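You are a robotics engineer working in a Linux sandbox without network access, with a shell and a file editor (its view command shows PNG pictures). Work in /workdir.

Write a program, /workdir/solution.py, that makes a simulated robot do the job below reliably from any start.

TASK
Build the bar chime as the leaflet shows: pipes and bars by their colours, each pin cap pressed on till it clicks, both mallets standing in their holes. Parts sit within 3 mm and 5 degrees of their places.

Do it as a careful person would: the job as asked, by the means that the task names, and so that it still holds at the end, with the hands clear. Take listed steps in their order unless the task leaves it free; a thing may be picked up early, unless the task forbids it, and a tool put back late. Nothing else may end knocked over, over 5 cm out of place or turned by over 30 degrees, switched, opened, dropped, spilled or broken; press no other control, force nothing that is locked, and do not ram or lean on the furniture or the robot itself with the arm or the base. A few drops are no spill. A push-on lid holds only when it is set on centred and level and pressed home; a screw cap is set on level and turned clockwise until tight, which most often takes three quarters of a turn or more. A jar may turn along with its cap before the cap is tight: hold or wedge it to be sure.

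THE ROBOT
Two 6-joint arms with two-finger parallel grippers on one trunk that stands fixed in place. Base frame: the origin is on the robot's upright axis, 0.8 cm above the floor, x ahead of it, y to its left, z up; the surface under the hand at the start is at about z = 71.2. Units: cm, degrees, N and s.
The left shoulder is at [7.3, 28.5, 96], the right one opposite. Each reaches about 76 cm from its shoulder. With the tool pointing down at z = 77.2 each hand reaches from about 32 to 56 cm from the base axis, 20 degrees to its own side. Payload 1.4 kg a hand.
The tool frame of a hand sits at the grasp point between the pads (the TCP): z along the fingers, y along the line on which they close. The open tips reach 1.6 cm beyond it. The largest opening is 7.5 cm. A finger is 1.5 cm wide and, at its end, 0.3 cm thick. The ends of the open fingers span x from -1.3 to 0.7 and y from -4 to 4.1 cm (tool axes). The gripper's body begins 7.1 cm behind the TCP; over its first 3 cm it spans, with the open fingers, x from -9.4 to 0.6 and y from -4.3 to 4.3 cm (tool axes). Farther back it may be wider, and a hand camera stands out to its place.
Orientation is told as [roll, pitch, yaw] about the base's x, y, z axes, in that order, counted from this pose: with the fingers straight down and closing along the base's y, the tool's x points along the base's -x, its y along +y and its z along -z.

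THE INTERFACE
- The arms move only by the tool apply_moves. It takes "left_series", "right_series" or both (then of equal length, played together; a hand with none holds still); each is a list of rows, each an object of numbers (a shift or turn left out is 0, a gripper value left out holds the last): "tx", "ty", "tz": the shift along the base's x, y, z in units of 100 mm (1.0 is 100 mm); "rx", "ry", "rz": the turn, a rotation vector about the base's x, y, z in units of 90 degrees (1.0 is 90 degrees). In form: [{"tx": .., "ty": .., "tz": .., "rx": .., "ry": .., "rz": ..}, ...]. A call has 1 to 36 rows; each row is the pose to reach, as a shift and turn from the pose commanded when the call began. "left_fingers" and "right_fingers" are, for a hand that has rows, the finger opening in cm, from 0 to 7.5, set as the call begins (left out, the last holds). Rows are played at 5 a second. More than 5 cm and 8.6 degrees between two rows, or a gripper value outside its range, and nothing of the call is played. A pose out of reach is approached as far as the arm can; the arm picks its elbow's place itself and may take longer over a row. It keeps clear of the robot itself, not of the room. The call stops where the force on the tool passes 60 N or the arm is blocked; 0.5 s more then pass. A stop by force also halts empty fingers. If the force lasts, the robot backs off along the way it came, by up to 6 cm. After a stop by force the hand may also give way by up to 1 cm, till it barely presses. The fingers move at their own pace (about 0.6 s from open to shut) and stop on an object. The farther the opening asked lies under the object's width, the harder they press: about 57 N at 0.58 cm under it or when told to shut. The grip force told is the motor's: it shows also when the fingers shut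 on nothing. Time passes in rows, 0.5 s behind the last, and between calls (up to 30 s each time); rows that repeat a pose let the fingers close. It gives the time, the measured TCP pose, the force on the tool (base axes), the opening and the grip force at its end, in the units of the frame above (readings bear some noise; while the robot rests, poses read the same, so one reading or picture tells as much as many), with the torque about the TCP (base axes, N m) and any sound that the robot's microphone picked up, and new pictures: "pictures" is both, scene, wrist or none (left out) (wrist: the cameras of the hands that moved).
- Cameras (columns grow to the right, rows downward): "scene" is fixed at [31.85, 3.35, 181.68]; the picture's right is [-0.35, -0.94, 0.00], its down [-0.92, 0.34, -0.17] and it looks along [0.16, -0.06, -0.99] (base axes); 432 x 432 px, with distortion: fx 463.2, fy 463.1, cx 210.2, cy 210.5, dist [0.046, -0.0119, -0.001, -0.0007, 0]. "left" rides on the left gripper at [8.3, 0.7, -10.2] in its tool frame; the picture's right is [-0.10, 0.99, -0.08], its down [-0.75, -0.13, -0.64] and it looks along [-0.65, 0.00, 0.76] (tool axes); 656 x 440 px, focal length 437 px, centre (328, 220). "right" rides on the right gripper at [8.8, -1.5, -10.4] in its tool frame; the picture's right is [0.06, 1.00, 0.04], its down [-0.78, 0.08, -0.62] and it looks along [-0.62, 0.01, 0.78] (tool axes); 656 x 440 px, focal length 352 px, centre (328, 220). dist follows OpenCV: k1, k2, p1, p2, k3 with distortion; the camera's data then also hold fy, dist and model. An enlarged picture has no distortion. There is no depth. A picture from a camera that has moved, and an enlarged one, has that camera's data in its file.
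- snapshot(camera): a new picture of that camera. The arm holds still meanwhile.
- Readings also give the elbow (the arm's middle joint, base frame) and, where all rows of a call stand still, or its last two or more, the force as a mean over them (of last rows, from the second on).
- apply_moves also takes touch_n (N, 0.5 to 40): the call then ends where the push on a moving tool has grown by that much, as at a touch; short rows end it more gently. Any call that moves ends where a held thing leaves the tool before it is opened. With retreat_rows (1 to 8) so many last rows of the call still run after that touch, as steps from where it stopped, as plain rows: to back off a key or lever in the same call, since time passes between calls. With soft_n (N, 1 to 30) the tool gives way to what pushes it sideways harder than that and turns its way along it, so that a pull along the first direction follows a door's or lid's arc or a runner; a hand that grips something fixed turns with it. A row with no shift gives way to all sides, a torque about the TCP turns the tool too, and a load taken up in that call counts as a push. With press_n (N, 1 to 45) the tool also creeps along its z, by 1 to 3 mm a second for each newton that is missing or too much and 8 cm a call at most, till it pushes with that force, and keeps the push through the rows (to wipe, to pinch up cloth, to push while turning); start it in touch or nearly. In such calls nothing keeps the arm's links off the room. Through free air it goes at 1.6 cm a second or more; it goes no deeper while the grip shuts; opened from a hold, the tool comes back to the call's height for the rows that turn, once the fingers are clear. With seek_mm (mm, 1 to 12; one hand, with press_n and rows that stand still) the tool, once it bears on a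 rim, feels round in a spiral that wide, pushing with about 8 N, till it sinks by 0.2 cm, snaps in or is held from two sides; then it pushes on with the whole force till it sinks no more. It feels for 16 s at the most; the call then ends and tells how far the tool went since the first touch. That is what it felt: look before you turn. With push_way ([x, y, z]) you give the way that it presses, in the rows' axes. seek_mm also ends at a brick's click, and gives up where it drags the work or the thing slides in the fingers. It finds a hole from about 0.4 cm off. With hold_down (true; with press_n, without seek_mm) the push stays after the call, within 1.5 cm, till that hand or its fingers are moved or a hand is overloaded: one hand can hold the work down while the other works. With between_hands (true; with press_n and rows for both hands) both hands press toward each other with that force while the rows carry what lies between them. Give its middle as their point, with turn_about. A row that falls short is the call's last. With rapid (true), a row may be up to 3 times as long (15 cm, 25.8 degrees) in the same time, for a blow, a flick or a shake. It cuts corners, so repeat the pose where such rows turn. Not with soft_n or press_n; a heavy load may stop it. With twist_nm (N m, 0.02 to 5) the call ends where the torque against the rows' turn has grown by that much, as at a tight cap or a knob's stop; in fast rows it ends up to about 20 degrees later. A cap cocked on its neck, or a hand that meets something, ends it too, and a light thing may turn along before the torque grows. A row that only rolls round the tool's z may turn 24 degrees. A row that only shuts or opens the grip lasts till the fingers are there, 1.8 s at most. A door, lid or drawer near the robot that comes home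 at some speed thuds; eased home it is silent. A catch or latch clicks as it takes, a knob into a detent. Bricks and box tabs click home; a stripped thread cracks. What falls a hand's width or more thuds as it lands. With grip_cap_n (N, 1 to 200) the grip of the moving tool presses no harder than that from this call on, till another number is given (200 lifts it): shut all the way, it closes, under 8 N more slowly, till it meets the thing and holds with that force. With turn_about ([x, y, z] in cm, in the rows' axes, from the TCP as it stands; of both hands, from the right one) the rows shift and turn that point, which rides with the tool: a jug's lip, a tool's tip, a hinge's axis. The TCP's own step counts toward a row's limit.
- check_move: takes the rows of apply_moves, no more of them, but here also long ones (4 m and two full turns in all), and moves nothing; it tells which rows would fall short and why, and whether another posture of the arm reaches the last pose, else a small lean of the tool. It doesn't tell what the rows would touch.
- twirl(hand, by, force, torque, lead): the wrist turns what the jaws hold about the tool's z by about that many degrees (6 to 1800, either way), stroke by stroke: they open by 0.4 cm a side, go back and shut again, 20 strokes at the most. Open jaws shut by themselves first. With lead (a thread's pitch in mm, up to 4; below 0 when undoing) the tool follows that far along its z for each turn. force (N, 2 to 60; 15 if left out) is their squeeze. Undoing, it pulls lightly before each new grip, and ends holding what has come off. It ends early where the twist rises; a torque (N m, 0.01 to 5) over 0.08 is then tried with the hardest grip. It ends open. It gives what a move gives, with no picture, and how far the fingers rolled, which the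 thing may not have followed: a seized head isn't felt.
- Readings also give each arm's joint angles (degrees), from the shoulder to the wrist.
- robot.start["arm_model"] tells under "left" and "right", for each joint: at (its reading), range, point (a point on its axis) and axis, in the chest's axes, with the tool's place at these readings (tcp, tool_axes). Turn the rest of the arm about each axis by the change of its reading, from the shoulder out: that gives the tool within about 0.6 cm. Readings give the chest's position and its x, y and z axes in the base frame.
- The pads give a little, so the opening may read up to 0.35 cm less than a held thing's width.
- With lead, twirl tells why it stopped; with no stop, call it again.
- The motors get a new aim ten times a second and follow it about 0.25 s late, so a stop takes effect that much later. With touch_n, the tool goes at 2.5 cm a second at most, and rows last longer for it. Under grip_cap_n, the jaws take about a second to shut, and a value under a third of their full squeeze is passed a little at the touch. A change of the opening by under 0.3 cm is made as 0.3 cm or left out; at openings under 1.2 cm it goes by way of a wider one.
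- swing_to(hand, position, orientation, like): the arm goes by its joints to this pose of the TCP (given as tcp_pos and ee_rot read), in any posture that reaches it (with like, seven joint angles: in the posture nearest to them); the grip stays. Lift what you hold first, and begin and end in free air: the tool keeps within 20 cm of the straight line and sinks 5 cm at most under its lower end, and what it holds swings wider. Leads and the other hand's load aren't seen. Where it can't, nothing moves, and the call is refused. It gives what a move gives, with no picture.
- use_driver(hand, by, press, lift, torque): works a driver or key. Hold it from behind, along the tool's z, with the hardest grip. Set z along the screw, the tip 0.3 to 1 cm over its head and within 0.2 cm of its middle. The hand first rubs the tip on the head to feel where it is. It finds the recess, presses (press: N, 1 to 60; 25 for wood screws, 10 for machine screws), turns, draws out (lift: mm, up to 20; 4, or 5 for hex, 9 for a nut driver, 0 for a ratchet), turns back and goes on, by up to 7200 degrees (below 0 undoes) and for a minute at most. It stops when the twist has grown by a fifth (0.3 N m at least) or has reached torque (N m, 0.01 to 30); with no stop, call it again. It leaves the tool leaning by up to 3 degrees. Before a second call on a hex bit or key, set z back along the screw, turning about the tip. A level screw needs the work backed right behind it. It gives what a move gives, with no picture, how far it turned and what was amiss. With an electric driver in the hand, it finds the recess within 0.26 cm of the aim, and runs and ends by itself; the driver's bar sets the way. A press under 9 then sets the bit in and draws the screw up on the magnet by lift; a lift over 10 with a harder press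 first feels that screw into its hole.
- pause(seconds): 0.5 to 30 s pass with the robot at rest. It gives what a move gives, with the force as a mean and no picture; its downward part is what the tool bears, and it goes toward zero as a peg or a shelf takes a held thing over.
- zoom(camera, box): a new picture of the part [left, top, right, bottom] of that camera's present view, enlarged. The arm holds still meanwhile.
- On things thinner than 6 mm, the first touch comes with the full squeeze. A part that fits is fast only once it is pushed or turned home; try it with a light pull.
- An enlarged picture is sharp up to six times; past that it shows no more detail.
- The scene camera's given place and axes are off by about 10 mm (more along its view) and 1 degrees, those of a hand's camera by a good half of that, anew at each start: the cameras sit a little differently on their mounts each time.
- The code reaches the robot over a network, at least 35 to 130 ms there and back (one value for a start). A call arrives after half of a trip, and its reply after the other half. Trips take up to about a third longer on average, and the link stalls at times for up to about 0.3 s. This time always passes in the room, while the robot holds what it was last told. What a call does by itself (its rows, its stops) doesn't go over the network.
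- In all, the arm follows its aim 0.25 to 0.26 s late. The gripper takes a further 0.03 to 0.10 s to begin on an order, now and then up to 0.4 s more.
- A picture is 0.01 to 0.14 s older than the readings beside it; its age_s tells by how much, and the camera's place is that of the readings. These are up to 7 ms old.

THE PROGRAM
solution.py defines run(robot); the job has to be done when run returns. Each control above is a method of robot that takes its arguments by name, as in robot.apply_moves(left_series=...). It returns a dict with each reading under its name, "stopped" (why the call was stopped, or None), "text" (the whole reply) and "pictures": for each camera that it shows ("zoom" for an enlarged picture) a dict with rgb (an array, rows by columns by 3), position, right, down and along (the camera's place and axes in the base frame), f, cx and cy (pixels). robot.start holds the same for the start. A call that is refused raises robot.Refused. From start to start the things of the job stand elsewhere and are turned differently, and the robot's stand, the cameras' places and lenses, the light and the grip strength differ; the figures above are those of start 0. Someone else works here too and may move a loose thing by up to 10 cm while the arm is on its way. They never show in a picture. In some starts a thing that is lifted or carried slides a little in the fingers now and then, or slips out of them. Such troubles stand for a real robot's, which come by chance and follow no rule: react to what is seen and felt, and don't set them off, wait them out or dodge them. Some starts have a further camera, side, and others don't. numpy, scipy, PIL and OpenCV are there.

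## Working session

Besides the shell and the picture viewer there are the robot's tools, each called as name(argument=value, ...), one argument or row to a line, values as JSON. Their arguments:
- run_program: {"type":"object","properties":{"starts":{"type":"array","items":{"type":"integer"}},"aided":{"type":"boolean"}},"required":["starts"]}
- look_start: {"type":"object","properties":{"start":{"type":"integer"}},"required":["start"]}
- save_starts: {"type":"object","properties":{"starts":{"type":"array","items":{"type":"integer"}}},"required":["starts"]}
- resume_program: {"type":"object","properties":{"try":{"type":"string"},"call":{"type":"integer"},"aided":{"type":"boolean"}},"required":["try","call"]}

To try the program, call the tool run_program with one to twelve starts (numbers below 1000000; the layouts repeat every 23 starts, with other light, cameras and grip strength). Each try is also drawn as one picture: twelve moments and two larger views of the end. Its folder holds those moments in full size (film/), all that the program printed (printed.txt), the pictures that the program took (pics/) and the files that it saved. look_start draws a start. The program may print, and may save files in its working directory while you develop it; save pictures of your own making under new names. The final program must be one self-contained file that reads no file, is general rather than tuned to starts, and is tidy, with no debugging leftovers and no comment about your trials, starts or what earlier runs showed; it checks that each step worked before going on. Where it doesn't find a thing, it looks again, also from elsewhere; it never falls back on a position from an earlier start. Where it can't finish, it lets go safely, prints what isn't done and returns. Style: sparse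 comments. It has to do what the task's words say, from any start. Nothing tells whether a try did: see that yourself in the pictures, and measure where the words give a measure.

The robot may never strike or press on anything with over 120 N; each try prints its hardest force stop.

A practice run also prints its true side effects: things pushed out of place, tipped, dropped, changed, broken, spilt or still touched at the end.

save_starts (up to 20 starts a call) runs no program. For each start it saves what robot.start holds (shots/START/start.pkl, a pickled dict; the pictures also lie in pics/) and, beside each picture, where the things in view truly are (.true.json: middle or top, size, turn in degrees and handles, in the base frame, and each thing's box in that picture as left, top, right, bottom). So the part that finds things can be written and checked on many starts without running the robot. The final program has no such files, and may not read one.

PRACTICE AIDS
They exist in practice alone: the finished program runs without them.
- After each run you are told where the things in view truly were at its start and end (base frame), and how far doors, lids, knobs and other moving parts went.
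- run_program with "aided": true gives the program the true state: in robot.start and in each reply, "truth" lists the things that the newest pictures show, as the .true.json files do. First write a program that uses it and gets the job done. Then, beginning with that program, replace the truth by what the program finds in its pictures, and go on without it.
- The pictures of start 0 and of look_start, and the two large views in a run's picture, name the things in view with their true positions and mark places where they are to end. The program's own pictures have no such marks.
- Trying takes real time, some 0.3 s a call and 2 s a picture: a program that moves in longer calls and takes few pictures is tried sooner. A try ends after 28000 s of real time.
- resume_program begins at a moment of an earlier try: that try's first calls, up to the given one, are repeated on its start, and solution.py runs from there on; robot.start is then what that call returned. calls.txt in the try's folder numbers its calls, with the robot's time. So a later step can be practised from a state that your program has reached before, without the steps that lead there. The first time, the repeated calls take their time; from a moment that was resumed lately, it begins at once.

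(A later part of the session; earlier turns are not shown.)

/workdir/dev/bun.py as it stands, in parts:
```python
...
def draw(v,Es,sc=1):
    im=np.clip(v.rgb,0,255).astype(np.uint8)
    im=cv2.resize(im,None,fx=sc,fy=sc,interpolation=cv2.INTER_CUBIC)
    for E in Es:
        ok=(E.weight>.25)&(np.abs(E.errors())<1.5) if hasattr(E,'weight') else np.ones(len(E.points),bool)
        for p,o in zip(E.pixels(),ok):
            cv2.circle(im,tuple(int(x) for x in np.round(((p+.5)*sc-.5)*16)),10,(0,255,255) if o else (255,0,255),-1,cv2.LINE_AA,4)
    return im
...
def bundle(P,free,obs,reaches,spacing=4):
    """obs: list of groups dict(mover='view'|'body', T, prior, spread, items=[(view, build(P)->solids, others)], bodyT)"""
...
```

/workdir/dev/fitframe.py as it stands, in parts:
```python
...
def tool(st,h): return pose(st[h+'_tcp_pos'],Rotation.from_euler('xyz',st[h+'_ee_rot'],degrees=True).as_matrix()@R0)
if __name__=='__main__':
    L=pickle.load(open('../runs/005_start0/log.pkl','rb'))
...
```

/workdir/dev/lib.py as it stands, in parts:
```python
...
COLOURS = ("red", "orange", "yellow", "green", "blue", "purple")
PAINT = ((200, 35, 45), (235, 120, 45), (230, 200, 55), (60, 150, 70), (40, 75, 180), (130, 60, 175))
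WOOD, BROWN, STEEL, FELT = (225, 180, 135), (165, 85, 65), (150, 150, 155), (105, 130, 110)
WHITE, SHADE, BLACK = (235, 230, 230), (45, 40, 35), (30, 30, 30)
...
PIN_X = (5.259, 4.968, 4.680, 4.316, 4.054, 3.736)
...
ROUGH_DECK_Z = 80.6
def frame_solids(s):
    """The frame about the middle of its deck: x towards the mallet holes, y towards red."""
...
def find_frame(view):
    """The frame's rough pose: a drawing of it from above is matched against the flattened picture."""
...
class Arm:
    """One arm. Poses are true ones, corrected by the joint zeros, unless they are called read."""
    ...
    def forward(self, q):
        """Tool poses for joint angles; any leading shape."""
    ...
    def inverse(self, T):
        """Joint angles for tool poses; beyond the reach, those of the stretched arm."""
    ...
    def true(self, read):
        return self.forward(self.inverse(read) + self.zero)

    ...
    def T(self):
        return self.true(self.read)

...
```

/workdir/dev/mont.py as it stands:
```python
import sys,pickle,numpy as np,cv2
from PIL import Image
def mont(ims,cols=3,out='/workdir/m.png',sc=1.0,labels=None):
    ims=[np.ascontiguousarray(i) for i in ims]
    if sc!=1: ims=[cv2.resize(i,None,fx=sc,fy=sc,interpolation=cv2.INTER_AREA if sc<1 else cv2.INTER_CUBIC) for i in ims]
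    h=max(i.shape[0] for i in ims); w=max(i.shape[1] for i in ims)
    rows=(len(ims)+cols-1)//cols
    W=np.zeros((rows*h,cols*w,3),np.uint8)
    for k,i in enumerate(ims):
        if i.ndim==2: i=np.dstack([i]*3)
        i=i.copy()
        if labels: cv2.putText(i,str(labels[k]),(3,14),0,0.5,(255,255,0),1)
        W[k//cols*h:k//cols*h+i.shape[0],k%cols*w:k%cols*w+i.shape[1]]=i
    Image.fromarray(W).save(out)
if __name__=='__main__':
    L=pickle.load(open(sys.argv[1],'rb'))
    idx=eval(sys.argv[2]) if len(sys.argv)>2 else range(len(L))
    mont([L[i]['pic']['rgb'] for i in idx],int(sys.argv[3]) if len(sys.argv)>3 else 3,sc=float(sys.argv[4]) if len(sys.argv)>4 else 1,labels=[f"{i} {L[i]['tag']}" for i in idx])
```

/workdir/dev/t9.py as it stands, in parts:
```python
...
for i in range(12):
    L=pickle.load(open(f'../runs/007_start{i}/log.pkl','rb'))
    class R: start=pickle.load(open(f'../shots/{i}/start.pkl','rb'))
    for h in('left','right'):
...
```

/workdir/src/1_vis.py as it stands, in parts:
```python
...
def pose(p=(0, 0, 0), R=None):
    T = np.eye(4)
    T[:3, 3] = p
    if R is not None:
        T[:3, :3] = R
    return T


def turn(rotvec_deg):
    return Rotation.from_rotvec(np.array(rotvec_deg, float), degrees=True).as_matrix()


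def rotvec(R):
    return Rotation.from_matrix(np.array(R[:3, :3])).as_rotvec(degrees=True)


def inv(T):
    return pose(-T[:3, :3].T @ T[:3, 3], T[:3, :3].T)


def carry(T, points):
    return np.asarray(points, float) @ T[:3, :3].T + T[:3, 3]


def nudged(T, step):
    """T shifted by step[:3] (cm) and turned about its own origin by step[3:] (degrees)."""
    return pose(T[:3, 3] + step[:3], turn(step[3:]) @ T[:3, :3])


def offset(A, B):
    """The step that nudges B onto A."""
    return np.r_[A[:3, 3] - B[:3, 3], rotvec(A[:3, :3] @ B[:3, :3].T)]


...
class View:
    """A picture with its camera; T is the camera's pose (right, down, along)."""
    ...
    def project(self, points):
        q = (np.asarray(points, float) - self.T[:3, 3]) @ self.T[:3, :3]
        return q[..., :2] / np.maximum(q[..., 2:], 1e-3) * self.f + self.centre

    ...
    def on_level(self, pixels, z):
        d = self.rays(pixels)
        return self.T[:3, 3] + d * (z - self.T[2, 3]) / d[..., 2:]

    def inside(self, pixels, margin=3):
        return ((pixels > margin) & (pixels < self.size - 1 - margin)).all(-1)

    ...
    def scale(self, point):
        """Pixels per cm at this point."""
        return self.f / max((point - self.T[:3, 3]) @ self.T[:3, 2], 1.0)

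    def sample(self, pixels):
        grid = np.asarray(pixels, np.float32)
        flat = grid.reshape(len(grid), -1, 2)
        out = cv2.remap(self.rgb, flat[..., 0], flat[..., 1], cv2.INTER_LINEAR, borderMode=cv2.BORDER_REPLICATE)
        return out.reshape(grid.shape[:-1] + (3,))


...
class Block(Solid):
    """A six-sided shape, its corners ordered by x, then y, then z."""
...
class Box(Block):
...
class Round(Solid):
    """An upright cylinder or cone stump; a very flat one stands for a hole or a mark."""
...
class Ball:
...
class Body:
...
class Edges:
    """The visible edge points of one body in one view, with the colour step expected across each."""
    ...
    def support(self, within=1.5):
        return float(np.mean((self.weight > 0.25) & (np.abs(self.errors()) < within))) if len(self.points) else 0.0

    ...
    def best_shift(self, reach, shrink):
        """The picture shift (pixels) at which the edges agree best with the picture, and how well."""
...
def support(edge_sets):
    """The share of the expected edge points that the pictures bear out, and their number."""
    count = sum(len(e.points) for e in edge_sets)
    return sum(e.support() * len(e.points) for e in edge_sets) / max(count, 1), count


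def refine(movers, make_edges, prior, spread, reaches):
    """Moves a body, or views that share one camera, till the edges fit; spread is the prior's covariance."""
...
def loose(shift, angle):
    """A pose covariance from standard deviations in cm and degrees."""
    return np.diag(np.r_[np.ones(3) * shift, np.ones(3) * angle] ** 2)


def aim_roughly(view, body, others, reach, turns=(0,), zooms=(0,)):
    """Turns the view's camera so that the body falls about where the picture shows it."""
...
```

View /workdir/m.png

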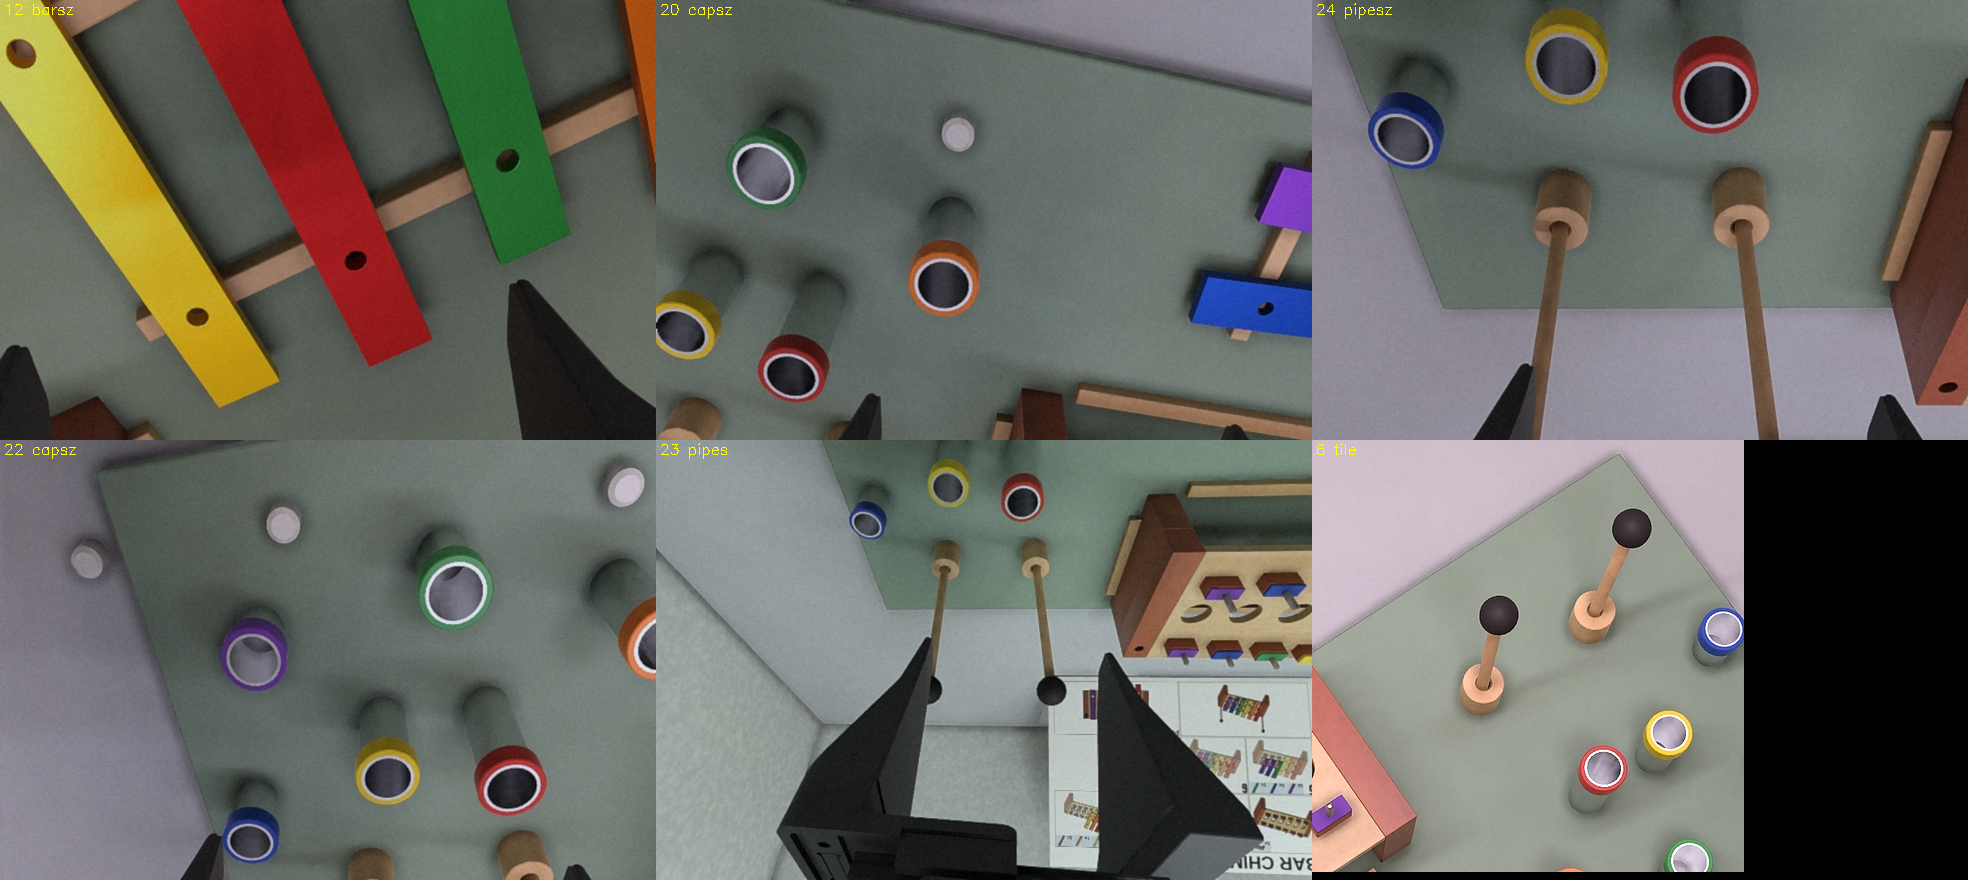

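```bash
cd /workdir
cat > dev/t10.py <<'E'
from bun import *
import json
FINGER=((1.6,.68,-.53,0,.28),(-1.06,.685,-2.69,.047,.747),(-5,.725,-6.56,.378,2.365))
def finger_solids(width):
    solids=[]
    for side in (1,-1):
        for piece in (FINGER[:2],FINGER[1:]):
            corners=[[(front,inner,z),(front,outer,z),(back,inner,z),(back,inner+.3,z)] for z,front,back,inner,outer in piece]
            solids.append(Block((np.stack(corners,1).reshape(8,3)+[0,width/2,0])*[1,side,1],BLACK))
        solids.append(Box(-4,side*(width/2+1.8),10,3.6,-8,-4.8,BLACK,False))
    return solids+[Box(-4.2,0,10.4,9,-13,-7,BLACK,False)]
OUT={}
if __name__=='__main__':
  for i in range(12):
    t0=time.time()
    L=pickle.load(open(f'../runs/007_start{i}/log.pkl','rb'))
    class R: start=pickle.load(open(f'../shots/{i}/start.pkl','rb'))
    tr=json.load(open(f'../shots/{i}/pics/000_scene.true.json'))['things']
    st=np.mean([max(t['size'])/l for t in tr for c,l in zip(COLOURS,(19.07,18.1,17.0,15.7,14.7,13.6)) if t['name']==c+' tone bar'])
    zt=np.mean([t['foot_top_z'][0] for t in tr if 'pipe' in t['name']])
    _,F=find_frame(View(L[0]['pic'])); fr=Body(frame_solids(1),F)
    v=View(L[1]['pic']); aim_roughly(v,fr,[],20,(-2,0,2),(-.04,0,.04)); E,_=refine([v],lambda:[Edges(v,fr,[])],v.told,loose((2,2,5),2),(8,5,3,2))
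    G=v.told@inv(v.T)@F; s0=(v.told[2,3]-ROUGH_DECK_Z)/(v.told[2,3]-G[2,3]); 
    F=pose(v.told[:3,3]+s0*(G[:3,3]-v.told[:3,3]),turn((0,0,rotvec(G)[2]))); fr=Body(frame_solids(s0),F)
    A={};obs=[];sup=[]
    for h in('left','right'):
        a=A[h]=Arm(R,h); es=[e for e in L if e['cam']==h and e['box'] is None]
        V=[View(e['pic']) for e in es]; B=[Body(finger_solids(e['width']),pose()) for e in es]
        V[0].T=a.mount; aim_roughly(V[0],B[0],[],45,zooms=(-.08,-.04,0,.04,.08))
        for v in V: v.T=V[0].T
        _,a.cov=refine(V,lambda:[Edges(v,b,[]) for v,b in zip(V,B)],a.mount,loose((.4,.4,.6),.35),(12,8,5,3,2))
        a.mount=V[0].T; D=pose()
        for e,v,b in zip(es,V,B):
            if e['tag']=='fing': continue
            v.T=P=D@e['read']@a.mount
            def edges():
                b.T=v.T@inv(a.mount); return [Edges(v,fr,[b])]
            edges(); aim_roughly(v,fr,[b],110,(-6,-3,0,3,6),(-.1,-.05,0,.05,.1))
            E,cov=refine([v],edges,P,loose(2,3),(12,8,5,3,2))
            q,n=support(E); sup.append(f'{q:.2f}/{n}')
            if q>.6 and n>150: obs.append((a,a.inverse(e['read']),inv(F)@v.T,e['tag']))
    def res(x,full=False):
        G=nudged(F,np.r_[x[:3],0,0,x[3]]); out=[];pr=[]
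        for k,a in enumerate(A.values()):
            y=x[5+12*k:17+12*k]; M=nudged(a.mount,y[6:]); pr+=[y[:6]/1.7,np.linalg.solve(np.linalg.cholesky(4*a.cov+loose(.08,.02)),y[6:])]
            for b,q,C,_ in obs:
                if b is a: out.append(offset(a.forward(q+y[:6])@M@inv(pose(C[:3,3]*x[4]/s0,C[:3,:3])),G))
        if full: return np.array(out)
        return np.r_[(np.array(out)/[.1,.1,.1,.2,.2,.2]).ravel(),np.concatenate(pr),(x[4]-1)/.05]
    x=np.zeros(29); x[4]=s0; x=least_squares(res,x,loss='soft_l1',f_scale=2).x
    print(i,f's0 {s0:.3f} s {x[4]:.3f} true {st:.3f} dz {F[2,3]+x[2]-7.79*x[4]-zt:.2f}',x[:4],'rms',res(x,True).std(0),'dm',x[11:14],x[23:26],f'{time.time()-t0:.0f}s'); print('  ',' '.join(sup))
    OUT[i]=dict(F=nudged(F,np.r_[x[:3],0,0,x[3]]),s=x[4],st=st,zero={h:x[5+12*k:11+12*k] for k,h in enumerate(A)},mount={h:nudged(A[h].mount,x[11+12*k:17+12*k]) for k,h in enumerate(A)},obs=[(a.side,q,pose(C[:3,3]/s0,C[:3,:3])) for a,q,C,_ in obs],fm={h:A[h].mount for h in A})
  pickle.dump(OUT,open('cal7.pkl','wb'))
E
cd dev && python t10.py
```

```text
0 s0 1.003 s 1.013 true 1.000 dz -1.08 [-0.01  2.03 -1.19  0.13] rms [0.07 0.1  0.1  0.22 0.51 0.34] dm [ 0.03  0.04 -0.01] [ 0.04  0.02 -0.02] 6s
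   0.90/900 0.88/900 0.88/900 0.85/900 0.84/251 0.90/900 0.89/900 0.82/900 0.89/900 0.88/662 0.87/349 0.84/526
1 s0 1.042 s 1.037 true 1.030 dz 0.07 [1.31 1.61 0.04 0.45] rms [0.08 0.1  0.15 0.22 0.12 0.16] dm [ 0.02  0.02 -0.02] [ 0.03 -0.05  0.  ] 6s
   0.91/900 0.90/900 0.89/900 0.87/900 0.87/447 0.89/900 0.90/900 0.84/900 0.88/900 0.78/413 0.18/192 0.85/519
2 s0 0.979 s 1.001 true 0.990 dz -0.20 [0.56 2.05 0.6  0.22] rms [0.07 0.05 0.07 0.15 0.15 0.1 ] dm [ 0.03  0.03 -0.03] [ 0.02 -0.06 -0.02] 5s
   0.91/900 0.87/900 0.83/900 0.89/900 0.86/620 0.89/900 0.87/900 0.85/900 0.86/900 0.78/551 0.90/20 0.85/504
3 s0 0.975 s 0.988 true 0.978 dz -0.32 [ 2.37 -0.13 -0.63  0.78] rms [0.04 0.1  0.11 0.24 0.19 0.24] dm [ 0.01  0.05 -0.02] [ 0.08 -0.04 -0.01] 6s
   0.91/900 0.89/900 0.85/900 0.87/900 0.84/227 0.88/900 0.71/858 0.81/900 0.84/900 0.83/786 0.83/190 0.85/820
4 s0 0.986 s 0.999 true 0.980 dz -0.70 [ 1.75  0.2  -0.62 -0.57] rms [0.09 0.13 0.11 0.25 0.1  0.14] dm [ 0.03  0.03 -0.01] [ 0.05  0.02 -0.03] 6s
   0.90/900 0.92/900 0.88/900 0.86/900 0.83/129 0.87/900 0.88/900 0.85/900 0.88/900 0.73/335 0.84/167 0.85/508
5 s0 1.063 s 1.058 true 1.046 dz -0.28 [-1.84 -0.5   0.96  0.13] rms [0.11 0.15 0.1  0.3  0.16 0.22] dm [ 0.    0.04 -0.02] [ 0.04 -0.01 -0.03] 6s
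   0.90/900 0.89/900 0.87/900 0.84/900 0.73/255 0.90/900 0.91/900 0.83/900 0.88/900 0.87/635 0.86/213 0.82/498
6 s0 1.038 s 1.024 true 1.018 dz -0.46 [-1.47  0.41  1.31  2.28] rms [0.08 0.08 0.07 0.19 0.21 0.13] dm [0.01 0.03 0.  ] [-0.04  0.01 -0.07] 6s
   0.89/900 0.90/900 0.87/900 0.83/900 0.74/223 0.86/900 0.88/900 0.85/900 0.87/900 0.66/534 0.80/205 0.82/633
7 s0 1.054 s 1.041 true 1.040 dz -0.25 [ 1.12 -1.77  0.36  0.07] rms [0.24 0.14 0.14 0.14 0.21 0.23] dm [0.02 0.01 0.02] [ 0.11 -0.02 -0.18] 6s
   0.91/900 0.91/900 0.87/900 0.86/900 0.88/267 0.86/900 0.33/856 0.83/900 0.83/717 0.20/274 0.61/41 0.85/603
8 s0 1.026 s 1.048 true 1.040 dz -0.35 [ 3.59  1.83 -0.28  2.18] rms [0.09 0.07 0.11 0.19 0.12 0.09] dm [ 0.04  0.   -0.01] [ 0.05 -0.01 -0.02] 6s
   0.91/900 0.89/900 0.89/900 0.88/900 0.79/345 0.91/900 0.54/900 0.85/900 0.87/900 0.77/544 0.16/341 0.84/589
9 s0 0.974 s 0.995 true 0.985 dz -0.22 [ 1.38 -3.05 -0.57 -0.96] rms [0.08 0.13 0.12 0.21 0.2  0.17] dm [ 0.02  0.04 -0.02] [ 0.08  0.07 -0.13] 6s
   0.84/900 0.90/802 0.90/900 0.84/825 0.78/291 0.88/900 0.89/900 0.84/900 0.88/888 0.83/422 0.82/62 0.86/620
10 s0 1.037 s 1.034 true 1.022 dz -0.33 [0.79 1.55 0.33 0.86] rms [0.06 0.05 0.11 0.22 0.16 0.11] dm [ 0.03  0.01 -0.02] [ 0.01 -0.04 -0.03] 6s
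   0.90/900 0.93/900 0.91/900 0.88/900 0.81/438 0.89/900 0.90/900 0.84/900 0.88/900 0.81/509 0.62/45 0.87/693
11 s0 0.973 s 0.984 true 0.975 dz -0.55 [ 1.09 -1.03 -0.98 -0.36] rms [0.11 0.11 0.08 0.18 0.28 0.14] dm [ 0.09  0.01 -0.02] [ 0.    0.03 -0.08] 6s
   0.89/900 0.90/900 0.91/900 0.83/879 0.79/247 0.88/900 0.45/900 0.82/900 0.88/821 0.84/399 0.88/394 0.87/633
```

```bash
cd /workdir/dev && cat > t11.py <<'E'
from bun import *
import json
OUT=pickle.load(open('cal7.pkl','rb'))
for i,o in OUT.items():
    class R: start=pickle.load(open(f'../shots/{i}/start.pkl','rb'))
    o['A']={h:Arm(R,h) for h in('left','right')}
    tr=json.load(open(f'../shots/{i}/pics/000_scene.true.json'))['things']
    o['zt']=np.mean([t['foot_top_z'][0] for t in tr if 'pipe' in t['name']])
def sag(q,g):
    r=np.radians(q); p=r[1]+r[2]-np.pi/2
    t4=15*np.cos(p+r[3])*1.0; t3=t4+(24.5*np.cos(p)+6*np.sin(p))*1.9; t2=t3+26.4*np.sin(r[1])*3
    return np.array([0,g[0]*t2/100,g[1]*t3/100,g[2]*t4/100,0,0])
def res1(o,x,g,full=False):
    G=nudged(o['F'],np.r_[x[:3],0,0,x[3]]); out=[];pr=[]; s=o['s']+x[4]
    for k,h in enumerate(o['A']):
        a=o['A'][h]; y=x[5+12*k:17+12*k]; M=nudged(o['fm'][h],y[6:]+g[4:10]); pr+=[y[:6]/1.7,y[6:]/[.08,.08,.08,.1,.1,.1]]
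        ob=[b for b in o['obs'] if b[0]==h]
        Ts=a.forward([q+y[:6]+sag(q,g) for _,q,_ in ob])
        for T,(b,q,C) in zip(Ts,ob):
            C=pose(C[:3,3]*s,C[:3,:3])
            out.append(offset(T@M@inv(C),G) if full!=2 else a.inverse(G@C@inv(M))-q-y[:6]-sag(q,g))
    if full: return np.array(out)
    return np.r_[(np.array(out)/[.1,.1,.1,.2,.2,.2]).ravel(),np.concatenate(pr),(s/o['st']-1-g[3])/.002,(G[2,3]-7.79*s-o['zt'])/.03]
from scipy.sparse import lil_matrix
for free in([3],[0,1,2,3],list(range(10))):
    def gg(z):
        g=np.zeros(10); g[free]=z[:len(free)]; return g
    def res(z): return np.concatenate([res1(o,z[len(free)+29*k:][:29],gg(z)) for k,o in enumerate(OUT.values())])
    n=[len(res1(o,np.zeros(29),np.zeros(10))) for o in OUT.values()]; S=lil_matrix((sum(n),len(free)+29*12)); S[:,:len(free)]=1
    for k in range(12): S[sum(n[:k]):sum(n[:k+1]),len(free)+29*k:len(free)+29*k+29]=1
    z=np.zeros(len(free)+29*12)
    from scipy.optimize._numdiff import approx_derivative
    for it in range(6):
        r=res(z); J=approx_derivative(res,z,method='2-point',abs_step=1e-5,sparsity=S).toarray(); w=1/np.sqrt(1+(r/2)**2) if it>1 else 0*r+1
        z-=np.linalg.lstsq(J*w[:,None],r*w,rcond=None)[0]
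    print(gg(z).round(3).tolist(),np.sum((r*w)**2),np.sqrt(np.diag(np.linalg.inv((J*w[:,None]).T@(J*w[:,None]))))[:len(free)])
    for m in(1,2):
        D=np.vstack([res1(o,z[len(free)+29*k:][:29],gg(z),m) for k,o in enumerate(OUT.values())]); print(D.std(0),1.48*np.median(abs(D),0))
print(res1(OUT[0],z[10:39],gg(z),2))
E
python t11.py
```

```text
[0.0, 0.0, 0.0, 0.008, 0.0, 0.0, 0.0, 0.0, 0.0, 0.0] 550.6632582607654 [0.]
[0.12 0.11 0.12 0.22 0.24 0.19] [0.07 0.09 0.09 0.2  0.16 0.12]
[0.16 0.54 1.14 0.77 0.22 0.25] [0.16 0.26 0.53 0.38 0.25 0.14]
[0.515, 0.726, 4.781, 0.007, 0.0, 0.0, 0.0, 0.0, 0.0, 0.0] 476.01975104216774 [0.08 0.6  0.98 0.  ]
[0.12 0.1  0.1  0.21 0.24 0.19] [0.06 0.07 0.09 0.17 0.13 0.13]
[0.16 0.54 1.1  0.74 0.21 0.24] [0.14 0.25 0.48 0.35 0.23 0.15]
[0.58, 1.492, 3.31, 0.008, -0.064, 0.107, -0.171, 0.008, 0.158, 0.352] 465.06651786828536 [0.09 0.64 1.1  0.   0.03 0.09 0.06 0.04 0.05 0.38]
[0.11 0.1  0.1  0.2  0.24 0.19] [0.05 0.07 0.08 0.16 0.13 0.12]
[0.16 0.53 1.08 0.74 0.19 0.24] [0.13 0.31 0.58 0.38 0.17 0.13]
[[-0.06 -0.3   0.51 -0.41 -0.13  0.04]
 [ 0.04 -0.12  0.19 -0.15 -0.02  0.04]
 [-0.07  0.33 -0.47  0.26 -0.06 -0.01]
 [ 0.18  0.35 -0.38  0.25  0.32  0.26]
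 [-0.37  1.76 -4.73  5.04  0.28 -1.5 ]
 [ 0.01  0.01  0.03 -0.04  0.05 -0.04]
 [ 0.16  0.11 -0.36  0.21  0.2   0.02]
 [ 0.04  0.02  0.01  0.06  0.08  0.02]
 [ 0.05  0.03  0.17 -0.14  0.17  0.1 ]
 [ 0.12  0.07 -0.01  0.05 -0.09 -0.14]
 [ 0.12 -0.89  1.36 -0.88 -0.05  0.3 ]
 [-0.04 -0.28  0.12  0.03  0.21  0.09]]
```

```bash
cd /workdir/dev && cat > t12.py <<'E'
from bun import *
import json
OUT=pickle.load(open('cal7.pkl','rb'))
rows=[]
for i,o in OUT.items():
    tr=json.load(open(f'../shots/{i}/pics/000_scene.true.json'))['things']; s=o['st']; d={t['name']:t for t in tr}
    g=lambda n,k: d[n]['size'][k] if n in d else np.nan
    r=np.array([g(c+' tone bar',1) for c in COLOURS]+[g(c+' collared pipe',2) for c in COLOURS]+[g('red tone bar',0),g('red tone bar',2),g('red collared pipe',0),g('red collared pipe',1),g('pin cap',0),g('pin cap',1),g('pin cap',2),g('chime mallet',0),g('chime mallet',2)])
    print(i,round(s,3),r[12:]); rows.append([(r-.05)/s,(r+.05)/s])
rows=np.array(rows); print(np.nanmax(rows[:,0],0).round(3).tolist()); print(np.nanmin(rows[:,1],0).round(3).tolist())
for i,o in OUT.items():
    tr=json.load(open(f'../shots/{i}/pics/000_scene.true.json'))['things']; F=o['F'];s=o['s']
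    D=lambda p:'%d/%d'%(np.hypot(p[0]-6,p[1]-30),np.hypot(p[0]-6,p[1]+30))
    d={t['name']:t for t in tr}
    print(i,'F',F[:2,3].round(),round(rotvec(F)[2]),'red',D(carry(F,(0,10.25*s,0))),'pur',D(carry(F,(0,-10.25*s,0))),'mh',D(carry(F,(5,13.5*s,0))),D(carry(F,(5,-13.5*s,0))),'| M',*[D(t['centre']) for t in tr if 'mallet' in t['name']],'| P',*[D(d[c+' collared pipe']['centre']) for c in COLOURS],'| B',*[D(d[c+' tone bar']['centre']) for c in COLOURS])
E
python t12.py
```

```text
0 1.0 [ 2.5  0.8  2.8  2.7  1.3  1.3  1.3  2.2 17.2]
1 1.03 [ 2.6  0.8  2.9  2.8  1.4  1.4  1.4  2.2 17.8]
2 0.99 [ 2.5  0.8  2.8  2.7  1.3  1.3  1.3  2.2 17.1]
3 0.978 [ 2.4  0.7  2.8  2.6  1.3  1.3  1.3  2.1 16.9]
4 0.98 [ 2.4  0.7  2.8  2.6  1.3  1.3  1.3  2.1 16.9]
5 1.046 [ 2.6  0.8  3.   2.8  1.4  1.4  1.4  2.3 18. ]
6 1.018 [ 2.5  0.8  2.9  2.7  1.4  1.4  1.4  2.2 17.6]
7 1.04 [ 2.6  0.8  2.9  2.8  1.4  1.4  1.4  2.3 17.9]
8 1.04 [ 2.6  0.8  2.9  2.8  1.4  1.4  1.4  2.3 17.9]
9 0.985 [ 2.4  0.8  2.8  2.7  1.3  1.3  1.3  2.1 17. ]
10 1.022 [ 2.5  0.8  2.9  2.8  1.4  1.4  1.4  2.2 17.6]
11 0.975 [ 2.4  0.7  2.8  2.6  1.3  1.3  1.3  2.1 16.8]
[19.097, 18.059, 17.02, 15.665, 14.721, 13.557, 7.357, 6.494, 5.726, 4.77, 4.192, 3.437, 2.476, 0.761, 2.821, 2.692, 1.325, 1.325, 1.325, 2.172, 17.236]
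[19.132, 18.106, 17.027, 15.682, 14.731, 13.586, 7.357, 6.509, 5.736, 4.798, 4.213, 3.447, 2.487, 0.765, 2.837, 2.7, 1.35, 1.35, 1.35, 2.183, 17.245]
0 F [56.  7.] 14 red 49/66 pur 61/58 mh 52/72 67/62 | M 71/55 78/55 | P 68/45 61/40 72/46 66/38 81/51 75/42 | B 30/65 28/73 32/61 29/69 44/47 41/43
1 F [55.  8.] 0 red 50/69 pur 58/56 mh 54/75 64/59 | M 67/50 73/48 | P 63/41 72/43 62/50 61/34 65/37 54/45 | B 36/73 39/83 35/68 37/78 42/50 37/47
2 F [58.  3.] -8 red 55/68 pur 62/55 mh 59/74 68/57 | M 69/48 74/46 | P 77/45 63/44 69/32 65/37 54/42 60/35 | B 42/73 45/83 41/68 43/78 45/50 39/50
3 F [56. 15.] 4 red 49/73 pur 56/61 mh 54/79 62/64 | M 63/54 69/51 | P 67/42 66/47 55/48 55/42 63/38 50/42 | B 35/76 38/86 35/71 36/81 35/49 38/57
4 F [54.  9.] 15 red 46/66 pur 59/58 mh 49/72 64/62 | M 69/55 76/56 | P 66/40 59/42 68/49 63/46 77/49 71/44 | B 29/66 28/75 30/62 28/70 38/45 43/49
5 F [55.  7.] 12 red 48/66 pur 61/57 mh 51/72 67/61 | M 72/55 79/55 | P 72/49 83/55 63/49 69/42 63/45 76/44 | B 30/67 30/76 32/63 29/72 41/41 42/47
6 F [46. 30.] 35 red 34/76 pur 46/69 mh 38/82 52/73 | M 59/66 66/66 | P 45/51 62/52 50/59 61/58 68/61 53/51 | B 20/74 24/83 21/70 22/78 32/57 25/54
7 F [52. 27.] 10 red 44/80 pur 49/66 mh 49/86 55/69 | M 56/60 62/57 | P 62/50 55/52 50/60 56/42 51/45 43/52 | B 34/85 41/96 32/81 37/91 32/63 27/61
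8 F [56.  8.] 5 red 49/68 pur 60/57 mh 53/74 66/61 | M 69/50 76/50 | P 61/45 75/43 62/38 67/40 58/36 68/37 | B 33/70 35/80 33/65 33/75 38/46 42/49
9 F [53. 15.] 8 red 45/71 pur 54/59 mh 49/77 60/62 | M 63/54 69/52 | P 65/47 61/50 68/46 63/39 54/37 45/41 | B 31/74 34/84 31/70 33/79 38/54 33/50
10 F [53. 14.] 5 red 46/71 pur 54/58 mh 50/77 60/60 | M 62/51 69/49 | P 56/48 63/40 60/34 69/45 56/36 52/35 | B 31/75 35/85 31/70 33/80 33/47 36/53
11 F [51. 17.] 30 red 40/68 pur 54/63 mh 42/74 59/67 | M 65/62 72/64 | P 61/53 69/57 71/53 56/47 65/50 73/59 | B 21/66 19/73 24/62 20/69 37/52 38/46
```

```bash
cd /workdir
cd dev && cat > t13.py <<'E'
from bun import *
from t10 import finger_solids
import json,sys
OUT=pickle.load(open('cal7.pkl','rb'))
PH=(7.357,6.5,5.73,4.78,4.2,3.44); BL=(19.11,18.08,17.02,15.67,14.73,13.57)
def pipe(p,a):
    i,s=a; h=PH[i]*s/2
    return [Round(0,0,p['rt']*s,-h,h-p['hc']*s,(70,85,80)),Round(0,0,p['rc']*s,h-p['hc']*s,h-p['hr']*s,PAINT[i]),Round(0,0,p['rr']*s,h-.01,h+.004,WHITE),Round(0,0,p['rb']*s,h-.01,h+.008,(80,80,85))]
def cap(p,a):
    s=a[1]; h=p['h']*s/2
    return [Round(0,0,p['r']*s,-h,h-p['hc']*s,WHITE),Round(0,0,p['r']*s,h-p['hc']*s,h,WHITE,p['rt']*s)]
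def bar(p,a):
    i,s=a; h=p['t']*s/2
    return [Box(0,0,BL[i]*s,p['w']*s,-h,h,PAINT[i])]+[Round(k*PIN_X[i]*s*p['k'],0,p['r']*s,h-.01,h+.004,SHADE) for k in(1,-1)]
def mallet(p,a):
    s=a[1]; h=17.24*s/2
    return [Round(0,0,p['r']*s,-h+2,h-1.5*s,(200,150,100)),Ball(h-p['rb']*s,p['rb']*s,BLACK),Round(0,0,p['rs']*s,-h,-h+p['hs']*s,WOOD),Round(0,0,p['rh']*s,-h+p['hs']*s-.01,-h+p['hs']*s+.004,SHADE)]
M=dict(pipe=(pipe,dict(rt=1.12,hc=1.,rc=1.35,hr=.01,rr=1.15,rb=.95)),cap=(cap,dict(h=1.337,r=.668,hc=.15,rt=.52)),bar=(bar,dict(t=.763,w=2.48,k=1.,r=.37)),mallet=(mallet,dict(r=.36,rb=1.09,rs=1.3,hs=2.7,rh=.5)))
obs={k:[] for k in M}; SV={}
for i,o in OUT.items():
    L=pickle.load(open(f'../runs/007_start{i}/log.pkl','rb')); s=o['s']; fr=Body(frame_solids(s),o['F'])
    class R: start=pickle.load(open(f'../shots/{i}/start.pkl','rb'))
    A={h:Arm(R,h) for h in('left','right')}
    tr=json.load(open(f'../shots/{i}/pics/000_scene.true.json'))['things']
    dz=o['F'][2,3]-7.79*s-np.mean([t['foot_top_z'][0] for t in tr if 'pipe' in t['name']])
    v=View(L[1]['pic']); aim_roughly(v,fr,[],70,(-2,0,2),(-.03,0,.03)); E,_=refine([v],lambda:[Edges(v,fr,[])],v.told,loose(3,3),(8,5,3,2,2)); SV[i]=v.T
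    mat=Body([Box(0,0,100,150,-9,-7.82*s,FELT)],o['F'])
    for e in L[2:25]:
        if e['box'] is None: continue
        v=View(e['pic']); oth=[mat,fr]
        if e['cam']=='scene': v.T=SV[i]
        else:
            a=A[e['cam']]; a.zero=o['zero'][a.side]; T=a.true(e['read']); v.T=T@o['mount'][a.side]; oth.append(Body(finger_solids(7.5),T))
        for t in tr:
            k=t['name'].split()[-1]
            if t['tilt']>3 or len(obs[k])>150: continue
            c=COLOURS.index(t['name'].split()[0]) if k in('pipe','bar') else 0
            T=pose(np.array(t['centre'])+[0,0,dz],turn((0,0,t['yaw']+90))); B=Body(M[k][0](M[k][1],(c,s)),T)
            if not v.inside(v.project(T[:3,3]),40): continue
            E=Edges(v,B,oth,3)
            if len(E.points)<15: continue
            sh,q=E.best_shift(1.2*v.scale(T[:3,3]),1); T=B.T=pose(v.on_level(v.project(T[:3,3])+sh,T[2,3]),T[:3,:3])
            sp=loose((1,1,.1),(.2,.2,2) if k!='mallet' else 1)
            E,_=refine([B],lambda:[Edges(v,B,oth,3)],T,sp,(4,3,2))
            if support(E)[0]>.5: obs[k].append(dict(mover='body',T=B.T,prior=T,spread=sp,items=[(v,(M[k][0],(c,s)),oth)],cam=e['cam']))
pickle.dump(SV,open('sv7.pkl','wb'))
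ims=[]
for k in M:
  for cam in(0,1):
    ob=[G for G in obs[k] if (G['cam']=='scene')==cam]
    print(k,cam,len(ob)); bundle(M[k][1],list(M[k][1]),ob,(3,2,2,2),3); print(np.mean([support(G['E'])[0] for G in ob]))
    for G in ob[::max(1,len(ob)//3)][:3]:
        v=G['items'][0][0]; c=(v.project(G['T'][:3,3])*3).astype(int)+150; ims.append(np.pad(draw(v,G['E'],3),((150,150),(150,150),(0,0)))[c[1]-150:c[1]+150,c[0]-150:c[0]+150])
mont(ims,6)
E
time python t13.py
```

```text
pipe 0 58
rt=1.110(0.003) hc=1.102(0.004) rc=1.389(0.001) hr=0.015(0.002) rr=1.146(0.001) rb=1.003(0.001)
0.9254379267548363
pipe 1 93
rt=1.100(0.004) hc=1.086(0.011) rc=1.398(0.001) hr=0.003(0.007) rr=1.159(0.001) rb=0.997(0.001)
0.9494997115314647
cap 0 13
h=1.332(0.023) r=0.673(0.002) hc=0.228(0.011) rt=0.482(0.003)
0.9169701368121292
cap 1 20
h=1.614(1.479) r=0.672(0.013) hc=0.666(0.103) rt=0.566(0.006)
0.8926118953040802
bar 0 35
t=0.688(0.013) w=2.477(0.002) k=1.006(0.001) r=0.361(0.001)
0.9020573001860553
bar 1 65
t=0.702(0.008) w=2.457(0.002) k=1.001(0.001) r=0.357(0.002)
0.9038814789531939
mallet 0 8
r=0.368(0.002) rb=1.090(1.826) rs=1.296(0.004) hs=2.832(0.020) rh=0.509(0.006)
0.9379282754215725
mallet 1 21
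r=0.360(1.826) rb=1.075(0.002) rs=1.292(0.003) hs=2.894(0.021) rh=0.516(0.005)
0.9991259617427841
real	0m41.434s
user	0m32.112s
sys	0m1.852s
```

View /workdir/m.png

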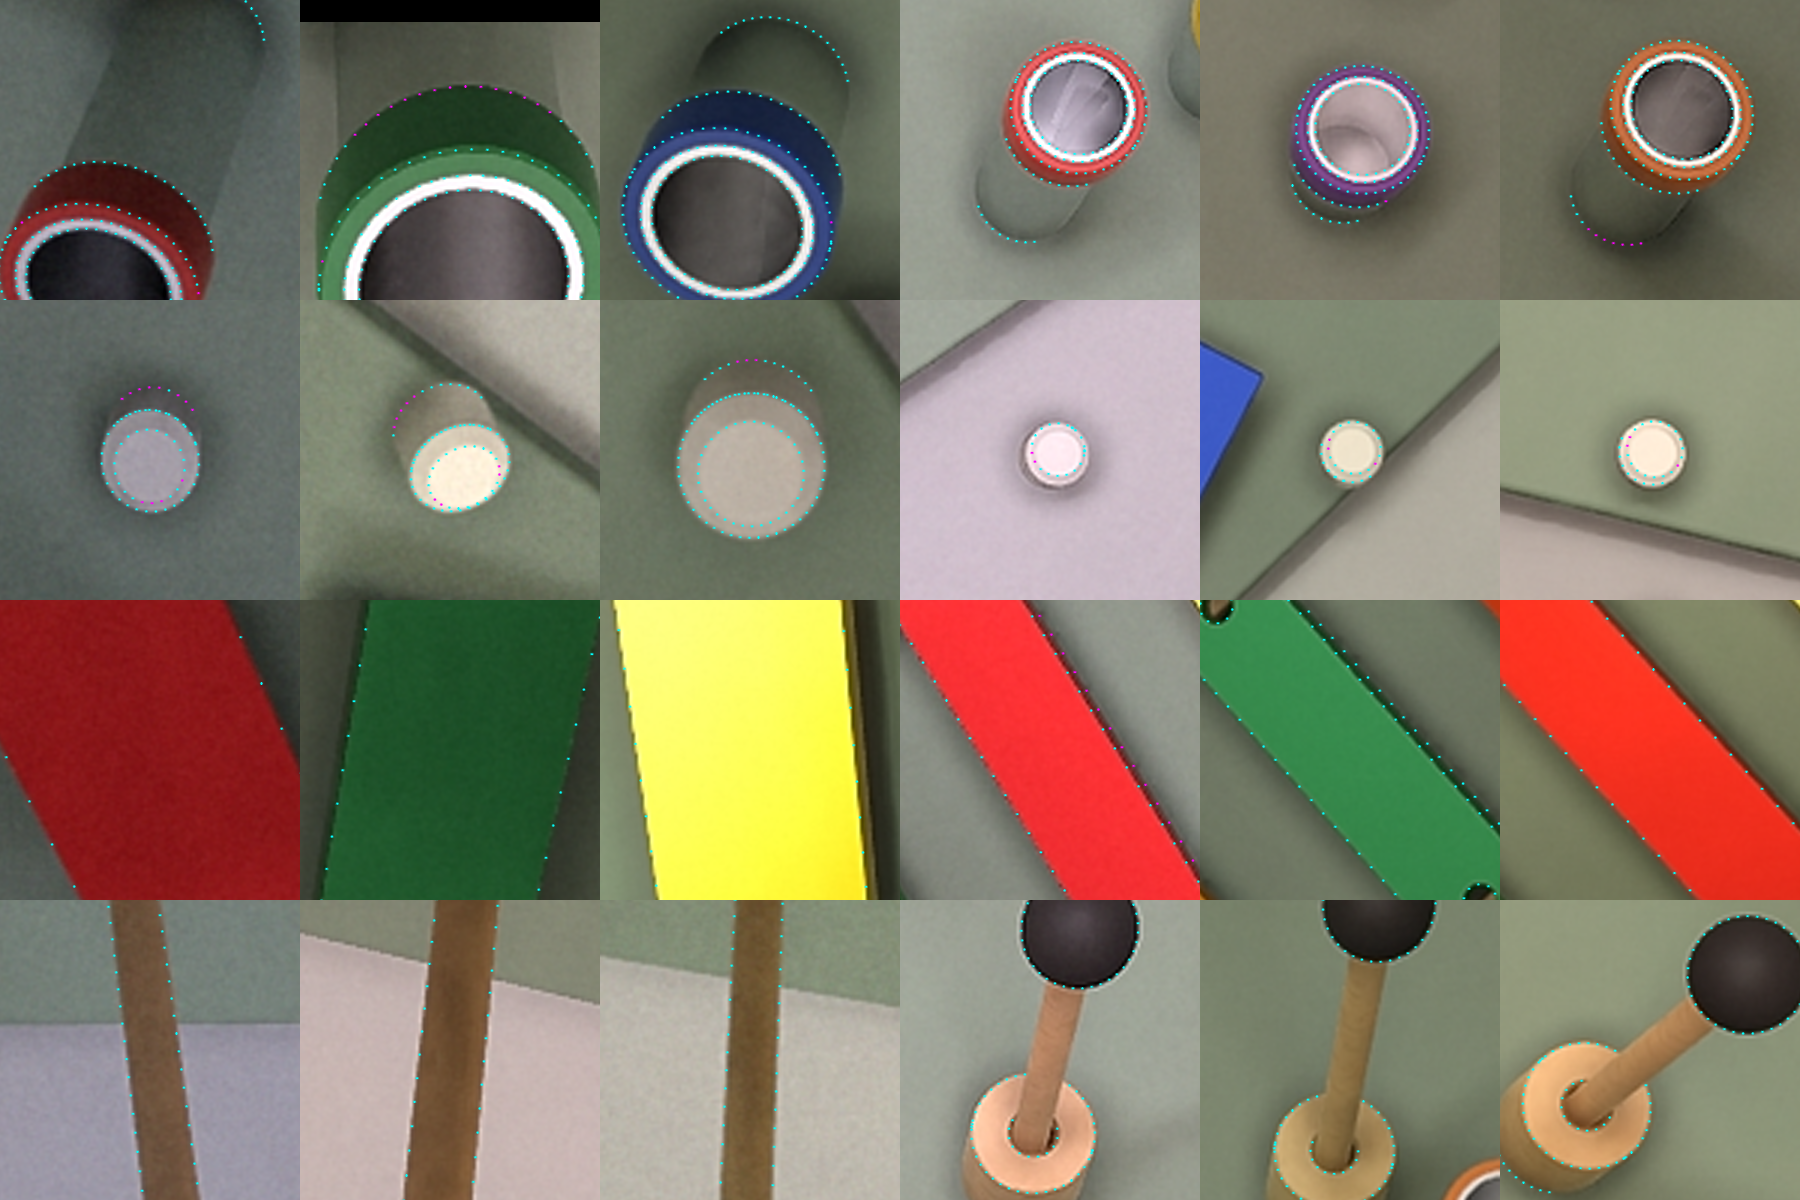

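```bash
cd /workdir
cd dev && cat > t14.py <<'E'
from bun import *
import json
OUT=pickle.load(open('cal7.pkl','rb')); SV=pickle.load(open('sv7.pkl','rb')); ims=[]
for i,o in OUT.items():
    L=pickle.load(open(f'../runs/007_start{i}/log.pkl','rb')); s=o['s']; v=View(L[0]['pic']); v.T=SV[i]
    xs,ys=np.meshgrid(np.arange(40,-45,-.25),np.arange(60,-60,-.25),indexing='ij')
    im=v.sample(v.project(carry(o['F'],np.stack([xs,ys,0*xs-7.8],-1)*s))).astype(np.uint8)
    im[::40,::4]=0; im[::4,::40]=0
    for sg in(1,-1):
        b=carry(inv(o['F']),(6,30*sg,0))/s; cv2.circle(im,(int((60-b[1])*4),int((40-b[0])*4)),int(52*4/s),(255,255,0),1)
    ims.append(im)
    tr=json.load(open(f'../shots/{i}/pics/000_scene.true.json'))['things']
    print(i,*[carry(inv(o['F']),t['centre'])[:2].round(1)/s for t in tr if 'mallet' in t['name'] or 'blue tone' in t['name'] or 'purple tone' in t['name'] or 'red tone' in t['name']])
mont(ims,4,labels=list(range(12)))
E
python t14.py
```

```text
0 [-13.72  24.78] [-15.2   -1.09] [-20.14  -0.49] [ -1.88 -23.89] [ -1.88 -32.57]
1 [-12.82  24.97] [-13.88  -1.83] [-18.9   -1.06] [ -0.67 -24.3 ] [ -0.67 -32.78]
2 [-12.79  25.28] [-14.39  -0.6 ] [-18.59   2.2 ] [ -1.   -23.88] [ -1.1  -32.38]
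3 [-13.97  25.01] [-21.67  -3.04] [-15.09   1.82] [ -1.82 -24.2 ] [ -1.92 -32.4 ]
4 [-12.91  24.91] [-19.71   0.5 ] [-13.31  -1.3 ] [ -0.4  -23.71] [ -0.4  -32.32]
5 [-12.58  25.15] [-20.24  -1.89] [-15.41  -0.28] [ -0.38 -23.92] [ -0.38 -32.43]
6 [-11.43  23.64] [-13.87  -3.13] [-19.24   0.78] [ -0.98 -26.18] [ -1.37 -34.67]
7 [-13.16  25.83] [-13.06   0.19] [-18.05   1.06] [  0.29 -23.43] [  0.48 -31.98]
8 [-13.26  24.52] [-18.89  -1.05] [-14.88  -1.24] [ -2.39 -25.  ] [ -2.67 -33.49]
9 [-12.57  25.03] [-13.07  -0.4 ] [-18.8  -0.3] [ -0.4  -23.83] [ -0.5  -32.78]
10 [-13.54  25.23] [-20.21  -2.9 ] [-14.02  -0.1 ] [ -1.06 -23.69] [ -1.06 -32.19]
11 [-12.8  25.5] [-14.22   0.91] [-19.41  -2.34] [  0.1  -23.57] [  0.1 -32. ]
```

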